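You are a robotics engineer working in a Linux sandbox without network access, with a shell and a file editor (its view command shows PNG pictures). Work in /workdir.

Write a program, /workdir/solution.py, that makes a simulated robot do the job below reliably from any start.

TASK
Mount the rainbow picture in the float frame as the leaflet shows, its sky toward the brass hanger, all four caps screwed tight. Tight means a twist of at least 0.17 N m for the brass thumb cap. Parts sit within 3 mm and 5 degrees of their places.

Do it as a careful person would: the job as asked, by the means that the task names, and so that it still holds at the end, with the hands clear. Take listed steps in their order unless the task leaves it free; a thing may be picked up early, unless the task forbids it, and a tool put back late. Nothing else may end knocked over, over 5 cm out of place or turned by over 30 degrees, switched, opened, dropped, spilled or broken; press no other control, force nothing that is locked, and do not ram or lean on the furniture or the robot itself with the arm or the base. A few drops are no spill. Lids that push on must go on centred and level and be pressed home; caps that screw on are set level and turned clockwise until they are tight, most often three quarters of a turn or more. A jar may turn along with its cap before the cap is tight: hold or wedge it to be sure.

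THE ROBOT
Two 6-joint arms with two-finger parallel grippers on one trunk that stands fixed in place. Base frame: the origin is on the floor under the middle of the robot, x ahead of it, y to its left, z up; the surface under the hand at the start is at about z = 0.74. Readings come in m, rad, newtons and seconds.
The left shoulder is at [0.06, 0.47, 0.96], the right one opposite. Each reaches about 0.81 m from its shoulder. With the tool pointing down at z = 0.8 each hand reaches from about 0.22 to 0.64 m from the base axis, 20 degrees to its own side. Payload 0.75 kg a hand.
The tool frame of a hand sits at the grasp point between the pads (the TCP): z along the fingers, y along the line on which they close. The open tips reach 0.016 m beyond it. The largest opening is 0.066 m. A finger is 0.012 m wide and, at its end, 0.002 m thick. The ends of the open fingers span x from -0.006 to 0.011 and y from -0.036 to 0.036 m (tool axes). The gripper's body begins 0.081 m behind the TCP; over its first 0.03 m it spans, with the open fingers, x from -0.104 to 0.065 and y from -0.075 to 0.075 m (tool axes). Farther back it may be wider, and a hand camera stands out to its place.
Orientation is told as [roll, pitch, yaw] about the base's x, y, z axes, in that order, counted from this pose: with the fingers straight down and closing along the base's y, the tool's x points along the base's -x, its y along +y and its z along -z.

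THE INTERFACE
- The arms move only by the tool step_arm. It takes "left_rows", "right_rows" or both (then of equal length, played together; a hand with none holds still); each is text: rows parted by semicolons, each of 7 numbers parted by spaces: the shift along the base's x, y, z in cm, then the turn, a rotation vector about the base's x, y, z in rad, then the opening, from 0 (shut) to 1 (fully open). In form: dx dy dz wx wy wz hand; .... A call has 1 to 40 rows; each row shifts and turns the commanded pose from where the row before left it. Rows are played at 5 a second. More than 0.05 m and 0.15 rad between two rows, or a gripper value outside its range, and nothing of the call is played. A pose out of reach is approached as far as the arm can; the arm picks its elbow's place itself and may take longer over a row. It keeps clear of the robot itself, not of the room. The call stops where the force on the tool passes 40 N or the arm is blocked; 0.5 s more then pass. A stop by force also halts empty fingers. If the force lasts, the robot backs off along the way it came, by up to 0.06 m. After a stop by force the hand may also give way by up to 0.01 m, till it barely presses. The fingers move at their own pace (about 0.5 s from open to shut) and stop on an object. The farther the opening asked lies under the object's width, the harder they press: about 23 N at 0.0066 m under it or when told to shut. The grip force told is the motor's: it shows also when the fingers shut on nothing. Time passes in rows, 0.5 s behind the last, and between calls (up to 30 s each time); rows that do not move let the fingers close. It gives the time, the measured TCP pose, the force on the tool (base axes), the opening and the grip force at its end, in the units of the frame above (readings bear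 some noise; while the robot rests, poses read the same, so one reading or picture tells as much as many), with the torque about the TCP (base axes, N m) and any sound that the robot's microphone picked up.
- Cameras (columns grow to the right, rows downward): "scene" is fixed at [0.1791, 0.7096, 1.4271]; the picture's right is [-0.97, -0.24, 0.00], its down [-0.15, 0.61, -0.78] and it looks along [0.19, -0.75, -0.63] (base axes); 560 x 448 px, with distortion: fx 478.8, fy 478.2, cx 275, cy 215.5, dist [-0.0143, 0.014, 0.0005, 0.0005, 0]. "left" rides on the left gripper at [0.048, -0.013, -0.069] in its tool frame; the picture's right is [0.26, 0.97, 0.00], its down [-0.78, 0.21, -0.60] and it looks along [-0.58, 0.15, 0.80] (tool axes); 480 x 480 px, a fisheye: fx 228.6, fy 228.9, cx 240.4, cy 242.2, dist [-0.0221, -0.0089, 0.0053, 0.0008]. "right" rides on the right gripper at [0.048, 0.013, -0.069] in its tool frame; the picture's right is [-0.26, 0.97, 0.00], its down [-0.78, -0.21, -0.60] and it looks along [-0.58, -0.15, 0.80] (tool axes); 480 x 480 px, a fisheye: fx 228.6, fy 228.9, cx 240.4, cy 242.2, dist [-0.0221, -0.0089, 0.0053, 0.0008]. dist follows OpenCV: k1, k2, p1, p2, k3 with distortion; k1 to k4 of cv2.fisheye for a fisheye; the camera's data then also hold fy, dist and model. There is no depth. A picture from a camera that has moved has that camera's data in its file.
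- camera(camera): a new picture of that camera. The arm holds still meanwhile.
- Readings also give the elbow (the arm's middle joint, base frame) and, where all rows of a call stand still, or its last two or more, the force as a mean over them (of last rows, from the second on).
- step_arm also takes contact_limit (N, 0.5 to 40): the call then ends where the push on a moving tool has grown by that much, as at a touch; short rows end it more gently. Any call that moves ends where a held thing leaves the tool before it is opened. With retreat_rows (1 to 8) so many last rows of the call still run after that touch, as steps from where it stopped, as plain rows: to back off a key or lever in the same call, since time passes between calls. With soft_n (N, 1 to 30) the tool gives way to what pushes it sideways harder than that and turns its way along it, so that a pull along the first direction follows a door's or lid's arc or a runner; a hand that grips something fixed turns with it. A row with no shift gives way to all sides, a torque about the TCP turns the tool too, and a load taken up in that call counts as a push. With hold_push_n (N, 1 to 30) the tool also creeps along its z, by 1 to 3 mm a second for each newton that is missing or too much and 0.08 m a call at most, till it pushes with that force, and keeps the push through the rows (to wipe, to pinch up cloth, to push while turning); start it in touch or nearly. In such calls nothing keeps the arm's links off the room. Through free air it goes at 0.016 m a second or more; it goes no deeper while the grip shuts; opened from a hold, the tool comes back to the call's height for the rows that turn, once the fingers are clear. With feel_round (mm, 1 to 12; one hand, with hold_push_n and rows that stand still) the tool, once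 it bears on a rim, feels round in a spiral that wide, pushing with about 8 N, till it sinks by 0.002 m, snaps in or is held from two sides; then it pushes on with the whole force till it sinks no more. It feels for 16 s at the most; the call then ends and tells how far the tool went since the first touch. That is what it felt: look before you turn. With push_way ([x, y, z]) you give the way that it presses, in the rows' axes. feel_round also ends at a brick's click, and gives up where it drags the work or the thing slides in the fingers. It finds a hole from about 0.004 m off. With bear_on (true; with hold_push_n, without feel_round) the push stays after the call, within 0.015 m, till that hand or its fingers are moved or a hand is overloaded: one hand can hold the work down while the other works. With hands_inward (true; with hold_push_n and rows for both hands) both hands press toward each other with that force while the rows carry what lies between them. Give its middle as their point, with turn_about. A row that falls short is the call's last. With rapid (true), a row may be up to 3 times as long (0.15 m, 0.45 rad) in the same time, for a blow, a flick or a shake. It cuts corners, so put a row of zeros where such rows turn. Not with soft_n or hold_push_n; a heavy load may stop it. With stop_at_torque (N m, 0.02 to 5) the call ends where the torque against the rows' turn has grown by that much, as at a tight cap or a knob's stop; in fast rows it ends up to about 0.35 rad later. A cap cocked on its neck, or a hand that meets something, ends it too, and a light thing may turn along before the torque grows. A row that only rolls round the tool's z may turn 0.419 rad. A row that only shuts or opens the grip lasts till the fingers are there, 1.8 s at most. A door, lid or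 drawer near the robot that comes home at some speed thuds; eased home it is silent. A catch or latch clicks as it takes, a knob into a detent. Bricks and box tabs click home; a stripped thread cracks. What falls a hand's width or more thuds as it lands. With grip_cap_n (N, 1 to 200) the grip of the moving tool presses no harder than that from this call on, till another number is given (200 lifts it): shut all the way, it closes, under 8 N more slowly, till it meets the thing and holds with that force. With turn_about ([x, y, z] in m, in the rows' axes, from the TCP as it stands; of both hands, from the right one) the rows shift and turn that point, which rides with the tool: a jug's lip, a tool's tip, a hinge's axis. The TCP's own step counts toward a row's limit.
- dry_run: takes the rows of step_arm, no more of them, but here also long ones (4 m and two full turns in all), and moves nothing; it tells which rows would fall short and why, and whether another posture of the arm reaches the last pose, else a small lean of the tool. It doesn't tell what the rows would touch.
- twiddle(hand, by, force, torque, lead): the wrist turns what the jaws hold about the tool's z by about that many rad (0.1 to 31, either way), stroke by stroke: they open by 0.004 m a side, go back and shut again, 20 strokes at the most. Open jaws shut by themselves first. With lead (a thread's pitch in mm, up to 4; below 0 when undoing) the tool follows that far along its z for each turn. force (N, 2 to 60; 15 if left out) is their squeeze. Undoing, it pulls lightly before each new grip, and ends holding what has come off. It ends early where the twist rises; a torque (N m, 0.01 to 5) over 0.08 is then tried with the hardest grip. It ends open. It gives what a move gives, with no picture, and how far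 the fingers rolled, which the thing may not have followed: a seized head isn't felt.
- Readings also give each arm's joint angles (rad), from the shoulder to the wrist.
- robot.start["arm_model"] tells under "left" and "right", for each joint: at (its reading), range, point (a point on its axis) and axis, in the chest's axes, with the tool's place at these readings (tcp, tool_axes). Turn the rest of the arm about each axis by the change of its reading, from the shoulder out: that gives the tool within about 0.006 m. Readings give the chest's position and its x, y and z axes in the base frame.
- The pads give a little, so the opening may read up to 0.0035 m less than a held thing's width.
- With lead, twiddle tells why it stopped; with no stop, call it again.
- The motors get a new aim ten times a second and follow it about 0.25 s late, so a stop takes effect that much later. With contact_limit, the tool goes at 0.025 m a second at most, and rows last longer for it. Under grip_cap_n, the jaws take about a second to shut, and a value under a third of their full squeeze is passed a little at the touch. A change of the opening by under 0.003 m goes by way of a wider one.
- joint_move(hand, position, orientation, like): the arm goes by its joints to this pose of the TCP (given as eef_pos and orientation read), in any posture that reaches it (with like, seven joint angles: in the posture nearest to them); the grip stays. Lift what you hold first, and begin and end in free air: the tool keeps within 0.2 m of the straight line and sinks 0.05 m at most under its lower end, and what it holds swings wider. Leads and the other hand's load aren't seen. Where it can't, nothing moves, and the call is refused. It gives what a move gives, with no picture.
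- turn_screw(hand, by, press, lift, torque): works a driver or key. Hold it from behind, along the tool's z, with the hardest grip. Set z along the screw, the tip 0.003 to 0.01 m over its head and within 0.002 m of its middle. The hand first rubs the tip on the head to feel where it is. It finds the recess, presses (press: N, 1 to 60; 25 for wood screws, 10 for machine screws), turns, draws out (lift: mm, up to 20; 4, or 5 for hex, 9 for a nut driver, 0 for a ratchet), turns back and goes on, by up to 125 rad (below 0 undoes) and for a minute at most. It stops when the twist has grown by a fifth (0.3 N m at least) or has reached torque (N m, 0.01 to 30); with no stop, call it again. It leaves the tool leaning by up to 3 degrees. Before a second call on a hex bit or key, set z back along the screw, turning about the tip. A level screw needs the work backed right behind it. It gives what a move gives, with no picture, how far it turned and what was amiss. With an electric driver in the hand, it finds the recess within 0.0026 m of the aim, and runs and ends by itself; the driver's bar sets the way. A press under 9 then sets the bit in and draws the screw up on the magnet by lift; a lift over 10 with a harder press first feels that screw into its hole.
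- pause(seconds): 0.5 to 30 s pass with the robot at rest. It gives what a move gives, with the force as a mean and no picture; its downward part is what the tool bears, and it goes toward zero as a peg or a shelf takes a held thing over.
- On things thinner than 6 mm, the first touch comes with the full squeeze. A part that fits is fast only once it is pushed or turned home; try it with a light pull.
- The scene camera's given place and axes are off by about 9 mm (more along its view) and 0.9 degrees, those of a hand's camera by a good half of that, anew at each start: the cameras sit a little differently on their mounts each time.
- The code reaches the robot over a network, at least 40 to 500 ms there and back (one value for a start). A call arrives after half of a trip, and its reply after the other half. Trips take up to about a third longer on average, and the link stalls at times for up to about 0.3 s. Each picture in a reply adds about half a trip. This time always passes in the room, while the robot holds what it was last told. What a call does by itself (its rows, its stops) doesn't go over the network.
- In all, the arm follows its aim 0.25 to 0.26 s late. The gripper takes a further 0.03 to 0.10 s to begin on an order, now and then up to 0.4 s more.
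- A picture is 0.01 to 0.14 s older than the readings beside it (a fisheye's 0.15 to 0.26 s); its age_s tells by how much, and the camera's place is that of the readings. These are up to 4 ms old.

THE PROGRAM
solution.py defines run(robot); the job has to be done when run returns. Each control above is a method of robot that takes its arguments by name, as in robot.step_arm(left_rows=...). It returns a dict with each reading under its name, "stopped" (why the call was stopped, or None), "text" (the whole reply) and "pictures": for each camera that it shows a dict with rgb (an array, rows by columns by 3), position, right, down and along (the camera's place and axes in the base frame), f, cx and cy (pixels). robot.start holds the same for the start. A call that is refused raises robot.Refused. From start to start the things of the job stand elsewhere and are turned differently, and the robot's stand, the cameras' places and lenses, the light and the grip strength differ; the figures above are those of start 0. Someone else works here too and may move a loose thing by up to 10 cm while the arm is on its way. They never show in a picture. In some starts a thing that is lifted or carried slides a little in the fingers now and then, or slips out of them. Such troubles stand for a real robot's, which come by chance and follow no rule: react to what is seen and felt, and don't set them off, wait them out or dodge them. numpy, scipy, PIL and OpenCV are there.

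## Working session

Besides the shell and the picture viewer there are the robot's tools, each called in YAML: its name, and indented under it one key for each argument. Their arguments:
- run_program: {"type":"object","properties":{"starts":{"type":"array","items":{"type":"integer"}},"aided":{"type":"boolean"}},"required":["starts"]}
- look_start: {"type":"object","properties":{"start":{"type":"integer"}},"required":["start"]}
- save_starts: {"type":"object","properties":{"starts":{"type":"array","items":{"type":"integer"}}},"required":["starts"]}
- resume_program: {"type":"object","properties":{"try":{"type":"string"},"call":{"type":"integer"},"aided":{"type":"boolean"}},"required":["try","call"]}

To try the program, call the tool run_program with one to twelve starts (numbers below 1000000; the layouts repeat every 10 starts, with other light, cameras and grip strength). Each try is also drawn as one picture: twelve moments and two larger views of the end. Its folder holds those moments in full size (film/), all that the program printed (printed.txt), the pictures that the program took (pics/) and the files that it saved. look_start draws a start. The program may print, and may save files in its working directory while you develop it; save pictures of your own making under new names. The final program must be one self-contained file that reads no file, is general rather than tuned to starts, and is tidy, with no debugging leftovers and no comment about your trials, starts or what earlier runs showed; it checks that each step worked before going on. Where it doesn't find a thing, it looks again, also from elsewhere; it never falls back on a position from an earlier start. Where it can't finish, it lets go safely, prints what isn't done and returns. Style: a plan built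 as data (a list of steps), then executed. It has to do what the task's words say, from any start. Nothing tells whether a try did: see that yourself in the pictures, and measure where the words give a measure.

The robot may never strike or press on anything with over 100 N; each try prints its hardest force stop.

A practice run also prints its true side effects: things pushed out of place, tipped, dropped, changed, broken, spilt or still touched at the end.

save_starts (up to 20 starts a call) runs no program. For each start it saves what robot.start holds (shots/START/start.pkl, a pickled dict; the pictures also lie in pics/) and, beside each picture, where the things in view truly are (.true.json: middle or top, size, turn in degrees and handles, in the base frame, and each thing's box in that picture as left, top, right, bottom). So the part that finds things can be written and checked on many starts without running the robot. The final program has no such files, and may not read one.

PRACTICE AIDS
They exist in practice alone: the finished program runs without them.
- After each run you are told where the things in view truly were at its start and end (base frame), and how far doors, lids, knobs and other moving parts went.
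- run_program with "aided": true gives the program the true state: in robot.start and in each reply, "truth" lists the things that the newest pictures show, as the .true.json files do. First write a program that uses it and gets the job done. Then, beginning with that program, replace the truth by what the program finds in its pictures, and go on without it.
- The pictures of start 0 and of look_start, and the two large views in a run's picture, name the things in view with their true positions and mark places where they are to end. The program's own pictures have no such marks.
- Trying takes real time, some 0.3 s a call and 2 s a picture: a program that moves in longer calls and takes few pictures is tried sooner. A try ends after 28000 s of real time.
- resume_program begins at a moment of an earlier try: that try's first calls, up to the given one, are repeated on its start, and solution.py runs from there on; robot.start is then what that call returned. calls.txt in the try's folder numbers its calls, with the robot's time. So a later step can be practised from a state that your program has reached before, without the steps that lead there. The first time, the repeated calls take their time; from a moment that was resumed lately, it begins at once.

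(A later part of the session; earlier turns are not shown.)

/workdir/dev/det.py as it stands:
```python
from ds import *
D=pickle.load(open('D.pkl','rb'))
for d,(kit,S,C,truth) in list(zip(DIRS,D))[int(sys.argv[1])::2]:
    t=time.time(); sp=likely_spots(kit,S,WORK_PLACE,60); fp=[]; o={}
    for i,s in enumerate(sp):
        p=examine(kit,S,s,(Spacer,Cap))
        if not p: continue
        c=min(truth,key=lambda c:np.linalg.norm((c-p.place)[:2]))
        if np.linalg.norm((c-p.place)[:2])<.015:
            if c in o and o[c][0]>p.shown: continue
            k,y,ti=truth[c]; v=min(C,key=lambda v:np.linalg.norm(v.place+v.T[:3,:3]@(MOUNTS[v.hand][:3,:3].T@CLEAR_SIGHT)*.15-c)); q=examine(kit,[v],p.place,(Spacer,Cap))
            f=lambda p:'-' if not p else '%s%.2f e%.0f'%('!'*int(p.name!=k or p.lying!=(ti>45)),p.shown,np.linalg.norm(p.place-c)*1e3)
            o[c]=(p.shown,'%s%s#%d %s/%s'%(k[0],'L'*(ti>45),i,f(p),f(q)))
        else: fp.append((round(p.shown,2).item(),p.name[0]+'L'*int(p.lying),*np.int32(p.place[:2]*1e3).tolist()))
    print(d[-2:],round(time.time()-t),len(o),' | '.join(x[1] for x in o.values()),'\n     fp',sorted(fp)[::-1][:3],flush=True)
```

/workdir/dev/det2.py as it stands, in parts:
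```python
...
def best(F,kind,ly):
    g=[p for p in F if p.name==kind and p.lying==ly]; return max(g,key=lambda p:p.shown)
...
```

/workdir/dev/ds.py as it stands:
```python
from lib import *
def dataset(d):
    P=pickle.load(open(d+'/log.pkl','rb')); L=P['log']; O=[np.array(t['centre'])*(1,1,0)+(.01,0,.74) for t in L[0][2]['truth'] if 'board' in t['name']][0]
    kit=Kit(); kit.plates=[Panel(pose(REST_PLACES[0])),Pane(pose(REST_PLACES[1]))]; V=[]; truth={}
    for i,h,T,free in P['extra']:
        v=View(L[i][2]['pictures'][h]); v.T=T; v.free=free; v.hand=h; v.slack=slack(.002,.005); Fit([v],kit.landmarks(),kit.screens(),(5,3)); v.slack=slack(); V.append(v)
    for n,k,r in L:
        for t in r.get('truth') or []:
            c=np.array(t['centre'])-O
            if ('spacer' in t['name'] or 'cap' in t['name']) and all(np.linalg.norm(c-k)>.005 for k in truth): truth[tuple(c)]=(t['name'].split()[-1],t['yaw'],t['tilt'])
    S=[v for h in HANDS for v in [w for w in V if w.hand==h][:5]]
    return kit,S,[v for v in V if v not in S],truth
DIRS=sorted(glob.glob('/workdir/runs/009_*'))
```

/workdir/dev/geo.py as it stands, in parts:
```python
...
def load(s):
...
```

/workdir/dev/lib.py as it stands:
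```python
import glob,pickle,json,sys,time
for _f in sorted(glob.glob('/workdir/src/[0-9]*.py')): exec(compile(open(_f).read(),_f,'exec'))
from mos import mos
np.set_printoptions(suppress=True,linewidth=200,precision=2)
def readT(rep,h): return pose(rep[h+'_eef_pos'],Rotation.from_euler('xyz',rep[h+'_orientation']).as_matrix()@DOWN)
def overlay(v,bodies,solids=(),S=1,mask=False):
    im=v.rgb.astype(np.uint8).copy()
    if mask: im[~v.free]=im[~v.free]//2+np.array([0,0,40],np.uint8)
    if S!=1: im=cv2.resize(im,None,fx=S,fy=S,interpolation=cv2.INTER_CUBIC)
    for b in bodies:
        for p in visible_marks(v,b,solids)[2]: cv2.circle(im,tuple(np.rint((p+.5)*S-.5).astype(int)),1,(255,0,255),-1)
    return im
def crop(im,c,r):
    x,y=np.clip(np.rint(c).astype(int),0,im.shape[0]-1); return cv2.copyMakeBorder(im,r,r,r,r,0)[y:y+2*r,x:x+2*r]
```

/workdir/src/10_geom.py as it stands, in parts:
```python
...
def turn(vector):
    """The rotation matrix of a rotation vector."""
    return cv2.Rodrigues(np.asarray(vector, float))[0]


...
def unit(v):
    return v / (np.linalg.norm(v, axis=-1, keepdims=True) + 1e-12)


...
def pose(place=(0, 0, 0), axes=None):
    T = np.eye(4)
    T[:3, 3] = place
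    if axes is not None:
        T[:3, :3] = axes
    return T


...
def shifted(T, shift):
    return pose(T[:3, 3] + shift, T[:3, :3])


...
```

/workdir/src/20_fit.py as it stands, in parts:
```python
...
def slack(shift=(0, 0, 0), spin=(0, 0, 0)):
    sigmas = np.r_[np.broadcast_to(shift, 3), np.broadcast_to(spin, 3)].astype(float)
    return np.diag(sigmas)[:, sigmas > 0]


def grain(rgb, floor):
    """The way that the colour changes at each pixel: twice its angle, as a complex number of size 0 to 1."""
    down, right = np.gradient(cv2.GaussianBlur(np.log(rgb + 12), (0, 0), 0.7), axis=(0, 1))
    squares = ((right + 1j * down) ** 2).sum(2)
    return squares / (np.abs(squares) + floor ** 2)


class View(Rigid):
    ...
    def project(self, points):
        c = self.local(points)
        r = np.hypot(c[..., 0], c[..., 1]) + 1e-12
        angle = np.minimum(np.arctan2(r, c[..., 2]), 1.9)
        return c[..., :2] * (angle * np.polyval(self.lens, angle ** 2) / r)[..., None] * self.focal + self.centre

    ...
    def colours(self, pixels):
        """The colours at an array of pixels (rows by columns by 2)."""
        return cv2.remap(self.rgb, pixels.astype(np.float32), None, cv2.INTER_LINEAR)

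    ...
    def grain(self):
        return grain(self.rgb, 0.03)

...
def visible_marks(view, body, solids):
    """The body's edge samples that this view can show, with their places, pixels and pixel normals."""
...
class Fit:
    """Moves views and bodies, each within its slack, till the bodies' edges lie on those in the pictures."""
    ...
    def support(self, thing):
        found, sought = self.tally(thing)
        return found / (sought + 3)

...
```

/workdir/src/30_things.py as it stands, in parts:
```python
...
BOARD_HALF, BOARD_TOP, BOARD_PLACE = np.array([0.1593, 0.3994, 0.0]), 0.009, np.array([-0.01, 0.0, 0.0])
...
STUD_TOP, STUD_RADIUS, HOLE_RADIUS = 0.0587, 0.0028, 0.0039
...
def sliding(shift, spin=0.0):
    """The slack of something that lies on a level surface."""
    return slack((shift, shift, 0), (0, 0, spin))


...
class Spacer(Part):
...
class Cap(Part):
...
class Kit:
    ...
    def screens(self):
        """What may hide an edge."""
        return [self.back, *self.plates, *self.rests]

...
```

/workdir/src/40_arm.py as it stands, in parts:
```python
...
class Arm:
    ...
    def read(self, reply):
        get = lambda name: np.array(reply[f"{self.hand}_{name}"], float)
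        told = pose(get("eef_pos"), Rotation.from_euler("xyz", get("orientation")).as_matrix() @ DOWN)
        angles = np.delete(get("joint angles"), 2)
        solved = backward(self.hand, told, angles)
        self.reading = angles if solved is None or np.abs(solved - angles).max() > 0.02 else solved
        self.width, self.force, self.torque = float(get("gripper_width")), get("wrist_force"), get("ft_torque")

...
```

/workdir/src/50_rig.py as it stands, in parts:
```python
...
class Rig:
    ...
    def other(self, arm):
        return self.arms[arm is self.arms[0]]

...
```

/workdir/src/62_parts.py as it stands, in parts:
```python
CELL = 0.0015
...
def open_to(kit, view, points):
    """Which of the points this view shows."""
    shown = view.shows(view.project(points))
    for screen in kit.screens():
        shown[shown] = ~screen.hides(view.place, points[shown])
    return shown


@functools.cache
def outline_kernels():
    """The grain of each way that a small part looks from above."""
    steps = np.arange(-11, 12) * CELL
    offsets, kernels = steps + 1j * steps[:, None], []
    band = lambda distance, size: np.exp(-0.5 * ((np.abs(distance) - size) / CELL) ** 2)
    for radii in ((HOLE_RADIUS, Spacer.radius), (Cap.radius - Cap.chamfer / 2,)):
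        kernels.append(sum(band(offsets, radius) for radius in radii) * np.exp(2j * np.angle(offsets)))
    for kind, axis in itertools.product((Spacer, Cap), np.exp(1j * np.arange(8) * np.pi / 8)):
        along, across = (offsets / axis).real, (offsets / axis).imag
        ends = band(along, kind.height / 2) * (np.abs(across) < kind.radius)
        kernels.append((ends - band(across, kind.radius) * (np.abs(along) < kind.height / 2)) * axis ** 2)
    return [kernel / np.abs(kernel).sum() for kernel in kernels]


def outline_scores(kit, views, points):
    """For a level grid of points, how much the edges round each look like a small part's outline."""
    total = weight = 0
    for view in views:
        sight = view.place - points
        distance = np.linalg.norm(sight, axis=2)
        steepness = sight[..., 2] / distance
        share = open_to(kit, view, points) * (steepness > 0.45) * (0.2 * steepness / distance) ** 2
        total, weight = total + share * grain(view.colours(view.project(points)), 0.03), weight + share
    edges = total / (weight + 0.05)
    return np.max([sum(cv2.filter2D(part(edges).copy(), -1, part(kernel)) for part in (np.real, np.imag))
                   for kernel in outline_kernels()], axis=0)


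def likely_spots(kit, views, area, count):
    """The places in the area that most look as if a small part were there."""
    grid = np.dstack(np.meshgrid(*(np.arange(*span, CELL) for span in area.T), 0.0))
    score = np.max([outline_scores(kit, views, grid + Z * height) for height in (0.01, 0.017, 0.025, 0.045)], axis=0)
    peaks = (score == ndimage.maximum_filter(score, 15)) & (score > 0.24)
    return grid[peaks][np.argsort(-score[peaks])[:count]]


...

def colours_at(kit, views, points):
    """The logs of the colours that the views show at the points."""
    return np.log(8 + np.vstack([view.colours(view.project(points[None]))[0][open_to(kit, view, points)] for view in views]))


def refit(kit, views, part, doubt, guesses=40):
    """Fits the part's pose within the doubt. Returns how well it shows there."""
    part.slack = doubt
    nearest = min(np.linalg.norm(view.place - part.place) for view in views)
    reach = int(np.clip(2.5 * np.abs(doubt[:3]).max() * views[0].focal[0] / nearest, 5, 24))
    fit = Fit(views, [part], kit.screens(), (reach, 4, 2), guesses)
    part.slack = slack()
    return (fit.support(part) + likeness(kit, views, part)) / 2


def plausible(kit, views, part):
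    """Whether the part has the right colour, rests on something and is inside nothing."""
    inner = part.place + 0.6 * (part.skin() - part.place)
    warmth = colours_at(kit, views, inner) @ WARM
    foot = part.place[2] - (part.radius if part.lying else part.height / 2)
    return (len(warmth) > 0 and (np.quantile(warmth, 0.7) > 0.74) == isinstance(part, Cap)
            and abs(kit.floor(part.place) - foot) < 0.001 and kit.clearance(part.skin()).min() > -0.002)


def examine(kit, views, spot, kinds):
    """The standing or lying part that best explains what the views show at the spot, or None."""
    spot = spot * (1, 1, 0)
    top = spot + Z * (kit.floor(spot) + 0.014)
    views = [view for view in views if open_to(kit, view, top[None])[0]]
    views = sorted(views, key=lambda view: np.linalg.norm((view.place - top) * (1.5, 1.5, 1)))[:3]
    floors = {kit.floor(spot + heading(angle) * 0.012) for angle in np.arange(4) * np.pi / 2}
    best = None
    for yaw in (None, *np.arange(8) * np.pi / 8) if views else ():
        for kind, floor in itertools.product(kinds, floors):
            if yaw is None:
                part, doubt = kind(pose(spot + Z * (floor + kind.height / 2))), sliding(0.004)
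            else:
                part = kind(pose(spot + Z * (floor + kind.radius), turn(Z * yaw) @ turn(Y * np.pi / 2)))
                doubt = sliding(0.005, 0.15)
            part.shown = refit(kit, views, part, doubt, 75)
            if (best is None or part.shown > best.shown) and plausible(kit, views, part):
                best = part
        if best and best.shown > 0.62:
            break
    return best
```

```bash
cd /workdir && python3 - <<'E'
s=open('src/62_parts.py').read()
a=s.index('@functools.cache'); b=s.index('def outline_scores')
s=s[:a]+'''@functools.cache
def outline_kernels():
    """The grain of each way that a small part looks from above, in two halves that run across each other."""
    steps = np.arange(-11, 12) * CELL
    offsets, pairs = steps + 1j * steps[:, None], []
    band = lambda distance, size: np.exp(-0.5 * ((np.abs(distance) - size) / CELL) ** 2)
    for radii in ((HOLE_RADIUS, Spacer.radius), (Cap.radius - Cap.chamfer / 2,)):
        ring = sum(band(offsets, radius) for radius in radii) * np.exp(2j * np.angle(offsets))
        pairs.append((ring * (ring.real > 0), ring * (ring.real < 0)))
    for kind, axis in itertools.product((Spacer, Cap), np.exp(1j * np.arange(8) * np.pi / 8)):
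        along, across = (offsets / axis).real, (offsets / axis).imag
        pairs.append((band(along, kind.height / 2) * (np.abs(across) < kind.radius) * axis ** 2,
                      band(across, kind.radius) * (np.abs(along) < kind.height / 2) * -axis ** 2))
    return [[half / np.abs(half).sum() for half in pair] for pair in pairs]


'''+s[b:]
s=s.replace('''    return np.max([sum(cv2.filter2D(part(edges).copy(), -1, part(kernel)) for part in (np.real, np.imag))
                   for kernel in outline_kernels()], axis=0)''','''    answer = lambda kernel: sum(cv2.filter2D(np.float32(part(edges)), -1, part(kernel)) for part in (np.real, np.imag))
    return np.max([np.minimum(*map(answer, pair)) for pair in outline_kernels()], axis=0)''')
s=s.replace("(score > 0.24)","(score > 0.15)")
s=s.replace('''            part.shown = refit(kit, views, part, doubt, 75)
''','''            part.shown = refit(kit, views, part, doubt, 75) - 0.15 * (floor > BOARD_TOP)
''')
open('src/62_parts.py','w').write(s)
E
cd dev; sed -i "s/' | '.join(x\[1\] for x in o.values())/' | '.join(x[1] for x in o.values() if 'L' in x[1] or '!' in x[1] or x[0]<.62),len(sp)/" det.py
(OMP_NUM_THREADS=1 python3 det.py 0 > o0.txt & OMP_NUM_THREADS=1 python3 det.py 1 > o1.txt; wait); cat o0.txt o1.txt
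```

```text
30 27 8  60 
     fp [(0.36, 'sL', -135, 178), (0.26, 'sL', -135, -177), (0.24, 'sL', 46, 498)]
32 26 8 c#2 0.58 e1/0.65 e1 | cL#5 0.67 e1/0.68 e0 60 
     fp [(0.36, 'sL', -135, 178), (0.26, 'sL', -139, 157), (0.25, 'sL', -89, 221)]
34 26 7 sL#32 0.54 e1/0.57 e1 60 
     fp [(0.35, 'sL', -136, 178), (0.31, 'sL', 62, 518), (0.27, 'sL', -101, 319)]
36 30 8 sL#8 0.61 e1/0.34 e4 | sL#20 0.15 e13/0.28 e11 60 
     fp [(0.35, 'sL', -135, 178), (0.33, 'sL', 286, -305), (0.27, 'sL', 164, 363)]
38 27 8 s#1 0.57 e0/0.74 e0 | sL#38 0.60 e1/0.56 e4 60 
     fp [(0.37, 'sL', 57, 513), (0.34, 'sL', -135, 178), (0.24, 'sL', 272, 275)]
31 26 8 c#1 !0.61 e7/0.79 e1 60 
     fp [(0.32, 'sL', -117, 255), (0.25, 'sL', 59, 516), (0.25, 's', 220, -142)]
33 26 8  60 
     fp [(0.37, 'sL', -136, 178), (0.29, 'sL', -140, 159), (0.28, 'sL', 160, -98)]
35 27 8 sL#14 0.55 e7/0.56 e3 60 
     fp [(0.36, 'sL', -135, 178), (0.34, 'sL', -114, -160), (0.32, 'sL', 222, -238)]
37 29 8 c#2 0.74 e1/!0.52 e2 60 
     fp [(0.23, 'sL', -103, 319), (0.23, 'sL', -117, 321), (0.22, 'sL', 136, 388)]
t9 27 8 sL#25 0.23 e13/!0.28 e8 60 
     fp [(0.33, 'sL', -136, 178), (0.31, 'sL', 240, -231), (0.27, 'sL', -124, -146)]
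```

```bash
cd /workdir/dev && cat > v1.py <<'E'
from ds import *
D=pickle.load(open('D.pkl','rb')); ims=[];lab=[]
for d,(kit,S,C,truth) in zip(DIRS,D):
    for c,(k,y,ti) in truth.items():
        if ti<45 or k=='cap': continue
        c=np.array(c); g=np.dstack(np.meshgrid(np.arange(-.04,.04,.0005),np.arange(-.04,.04,.0005),0.))+c
        V=sorted([w for w in S if open_to(kit,w,c[None])[0]],key=lambda w:np.linalg.norm(w.place-c))[:4]
        for j in range(4):
            v=V[min(j,len(V)-1)]; ims.append(v.colours(v.project(g)).astype(np.uint8)); s=v.place-c; lab.append('%s d%.2f st%.2f'%(d[-2:],np.linalg.norm(s),unit(s)[2]))
mos(ims,'a.png',8,lab)
E
rm -f a.png; python3 v1.py
```

```text
(no output)
```

View /workdir/dev/a.png

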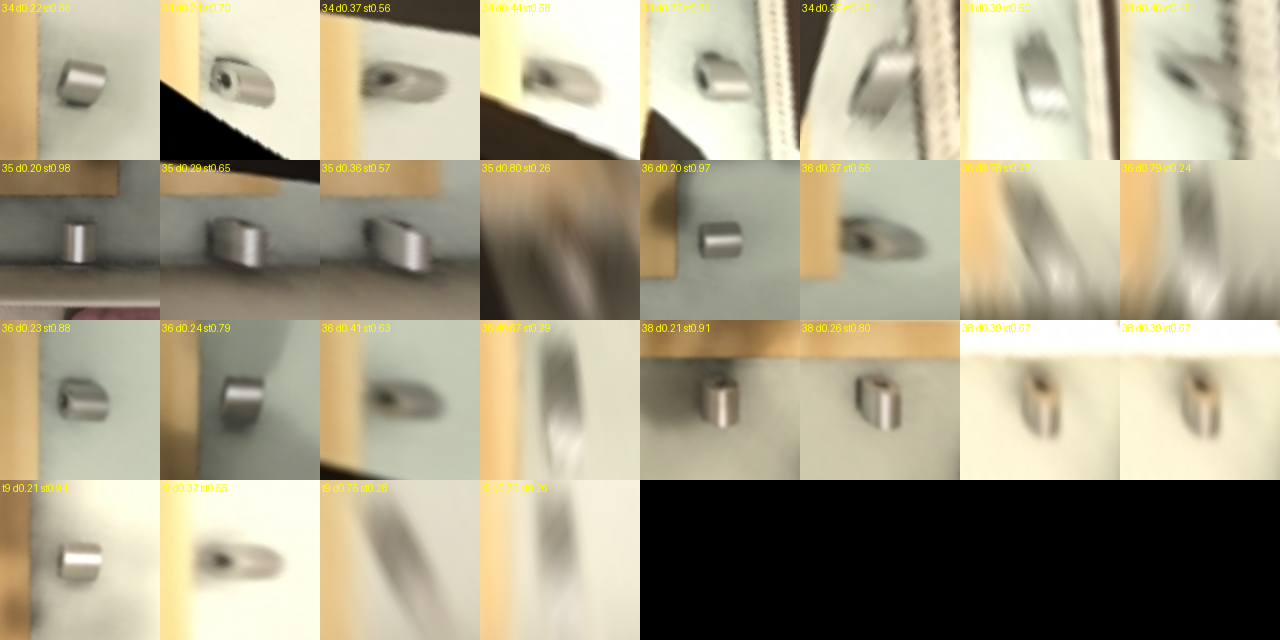

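```bash
cd /workdir && python3 - <<'E'
s=open('src/62_parts.py').read()
a=s.index('@functools.cache'); b=s.index('def colours_at')
s=s[:a]+'''def spot_scores(kit, views, points):
    """For a level grid of points, how much the views show a small ring or a lone busy patch round each."""
    edges = busy = weight = 0
    for view in views:
        sight = view.place - points
        distance = np.linalg.norm(sight, axis=2)
        steepness = sight[..., 2] / distance
        share = open_to(kit, view, points) * (steepness > 0.45) * (0.2 * steepness / distance) ** 2
        seen = grain(view.colours(view.project(points)), 0.04)
        edges, busy, weight = edges + share * seen, busy + share * np.abs(seen), weight + share
    steps = np.arange(-16, 17) * CELL
    offsets = steps + 1j * steps[:, None]
    band = lambda radius, width=CELL: np.exp(-0.5 * ((np.abs(offsets) - radius) / width) ** 2)
    mean = lambda field, kernel: sum(cv2.filter2D(np.float32(part(field) / (weight + 0.05)), -1, part(kernel))
                                     for part in (np.real, np.imag)) / np.abs(kernel).sum()
    rings = [mean(edges, ring * np.exp(2j * np.angle(offsets)))
             for ring in (band(HOLE_RADIUS) + band(Spacer.radius), band(Cap.radius - Cap.chamfer / 2))]
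    disc = 1.0 * (np.abs(offsets) < Cap.radius)
    return np.max(rings, axis=0) + mean(busy, disc) - mean(busy, band(0.02, 0.002))


def likely_spots(kit, views, area, count):
    """The places in the area that most look as if a small part were there."""
    grid = np.dstack(np.meshgrid(*(np.arange(*span, CELL) for span in area.T), 0.0))
    score = np.max([spot_scores(kit, views, grid + Z * height) for height in (0.012, 0.024, 0.045)], axis=0)
    peaks = (score == ndimage.maximum_filter(score, 19)) & (score > 0.25)
    return grid[peaks][np.argsort(-score[peaks])[:count]]


def likeness(kit, views, part, shifts=np.zeros((1, 3))):
    """From 0 to 1, for each shift of the part: how well the edges in the views run along its outline."""
    agreement = []
    for view in views:
        _, points, _, normals = visible_marks(view, part, kit.screens())
        pixels = np.rint(view.project(points[:, None] + shifts)).astype(int).clip(0, min(view.free.shape) - 1)
        agreement.append((view.grain[pixels[..., 1], pixels[..., 0]] * (normals @ (1, -1j))[:, None] ** 2).real)
    agreement = np.vstack(agreement)
    return agreement.sum(0) / (len(agreement) + 8)


'''+s[b:]
a=s.index('def refit'); b=s.index('def plausible')
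s=s[:a]+'''def refit(kit, views, part, reach):
    """Slides the part, by up to reach, to where it shows best. Returns how well that is, from 0 to 1."""
    steps = np.linspace(-reach, reach, 21)
    shifts = np.array([(x, y, 0) for x in steps for y in steps])
    scores = likeness(kit, views, part, shifts) - 0.05 * (shifts ** 2).sum(1) / reach ** 2
    part.T, part.slack = shifted(part.T, shifts[scores.argmax()]), sliding(0.001, 0.12 * part.lying)
    fit = Fit(views, [part], kit.screens(), (3, 2))
    part.slack = slack()
    return (fit.support(part) + likeness(kit, views, part)[0]) / 2


'''+s[b:]
a=s.index('            if yaw is None:'); b=s.index('            if (best is None')
s=s[:a]+'''            part = kind(pose(spot + Z * (floor + kind.height / 2)) if yaw is None else
                        pose(spot + Z * (floor + kind.radius), turn(Z * yaw) @ turn(Y * np.pi / 2)))
            part.shown = refit(kit, views, part, 0.012) - 0.15 * (floor > BOARD_TOP)
'''+s[b:]
open('src/62_parts.py','w').write(s)
E
cd dev; sed -i 's/WORK_PLACE,60/WORK_PLACE,40/' det.py
(OMP_NUM_THREADS=1 python3 det.py 0 > o0.txt & OMP_NUM_THREADS=1 python3 det.py 1 > o1.txt; wait); cat o0.txt o1.txt
```

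```text
30 14 8  40 
     fp [(0.38, 'sL', -135, 178), (0.25, 'sL', 44, 494), (0.25, 'sL', -106, 311)]
32 15 8 c#2 0.59 e1/0.65 e1 | cL#6 0.64 e1/!0.53 e5 40 
     fp [(0.26, 'sL', -117, 217), (0.25, 'sL', -117, 321), (0.23, 'sL', 271, -97)]
34 17 7 sL#1 0.43 e6/0.65 e1 40 
     fp [(0.36, 'sL', -136, 178), (0.34, 'sL', 62, 520), (0.26, 'sL', -112, 320)]
36 16 8 sL#2 0.61 e1/0.48 e1 | sL#10 0.67 e1/0.38 e3 40 
     fp [(0.3, 'sL', 95, -23), (0.26, 'sL', 43, 494), (0.26, 'sL', -107, 155)]
38 16 8 s#0 0.57 e0/0.75 e0 | sL#13 0.60 e1/0.64 e2 40 
     fp [(0.34, 'sL', -134, 178), (0.34, 'cL', 20, -125), (0.28, 'cL', -118, 220)]
31 15 8  40 
     fp [(0.31, 'sL', -117, 257), (0.27, 'sL', -66, 156), (0.26, 'sL', 128, 466)]
33 15 8  40 
     fp [(0.37, 'sL', -136, 179), (0.26, 's', 231, -107), (0.25, 'sL', 217, -115)]
35 17 8 sL#14 0.53 e1/0.69 e2 40 
     fp [(0.36, 'sL', -135, 178), (0.33, 'sL', 221, -238), (0.27, 'sL', 129, 467)]
37 15 8 c#7 0.74 e1/!0.54 e2 40 
     fp [(0.27, 'sL', -117, 257), (0.25, 'sL', -69, 156), (0.25, 'sL', -158, 285)]
t9 15 8 sL#6 0.51 e2/0.44 e2 40 
     fp [(0.34, 'sL', -135, 178), (0.28, 'sL', 129, 467), (0.27, 'sL', 238, -231)]
```

```bash
cd /workdir/dev && cat > v1.py <<'E'
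from ds import *
D=pickle.load(open('D.pkl','rb')); ims=[];lab=[]
kit,S,C,truth=D[2]
c=[np.array(c) for c,(k,y,ti) in truth.items() if ti>45][0]
for v in S+C:
    s=v.place-c
    if open_to(kit,v,c[None])[0] and np.linalg.norm(s)<.42:
        ims.append(cv2.resize(crop(v.rgb.astype(np.uint8),v.project(c),24),None,fx=4,fy=4,interpolation=cv2.INTER_CUBIC)); lab.append(str(s))
mos(ims,'a.png',5,lab)
E
rm -f a.png; python3 v1.py
```

```text
(no output)
```

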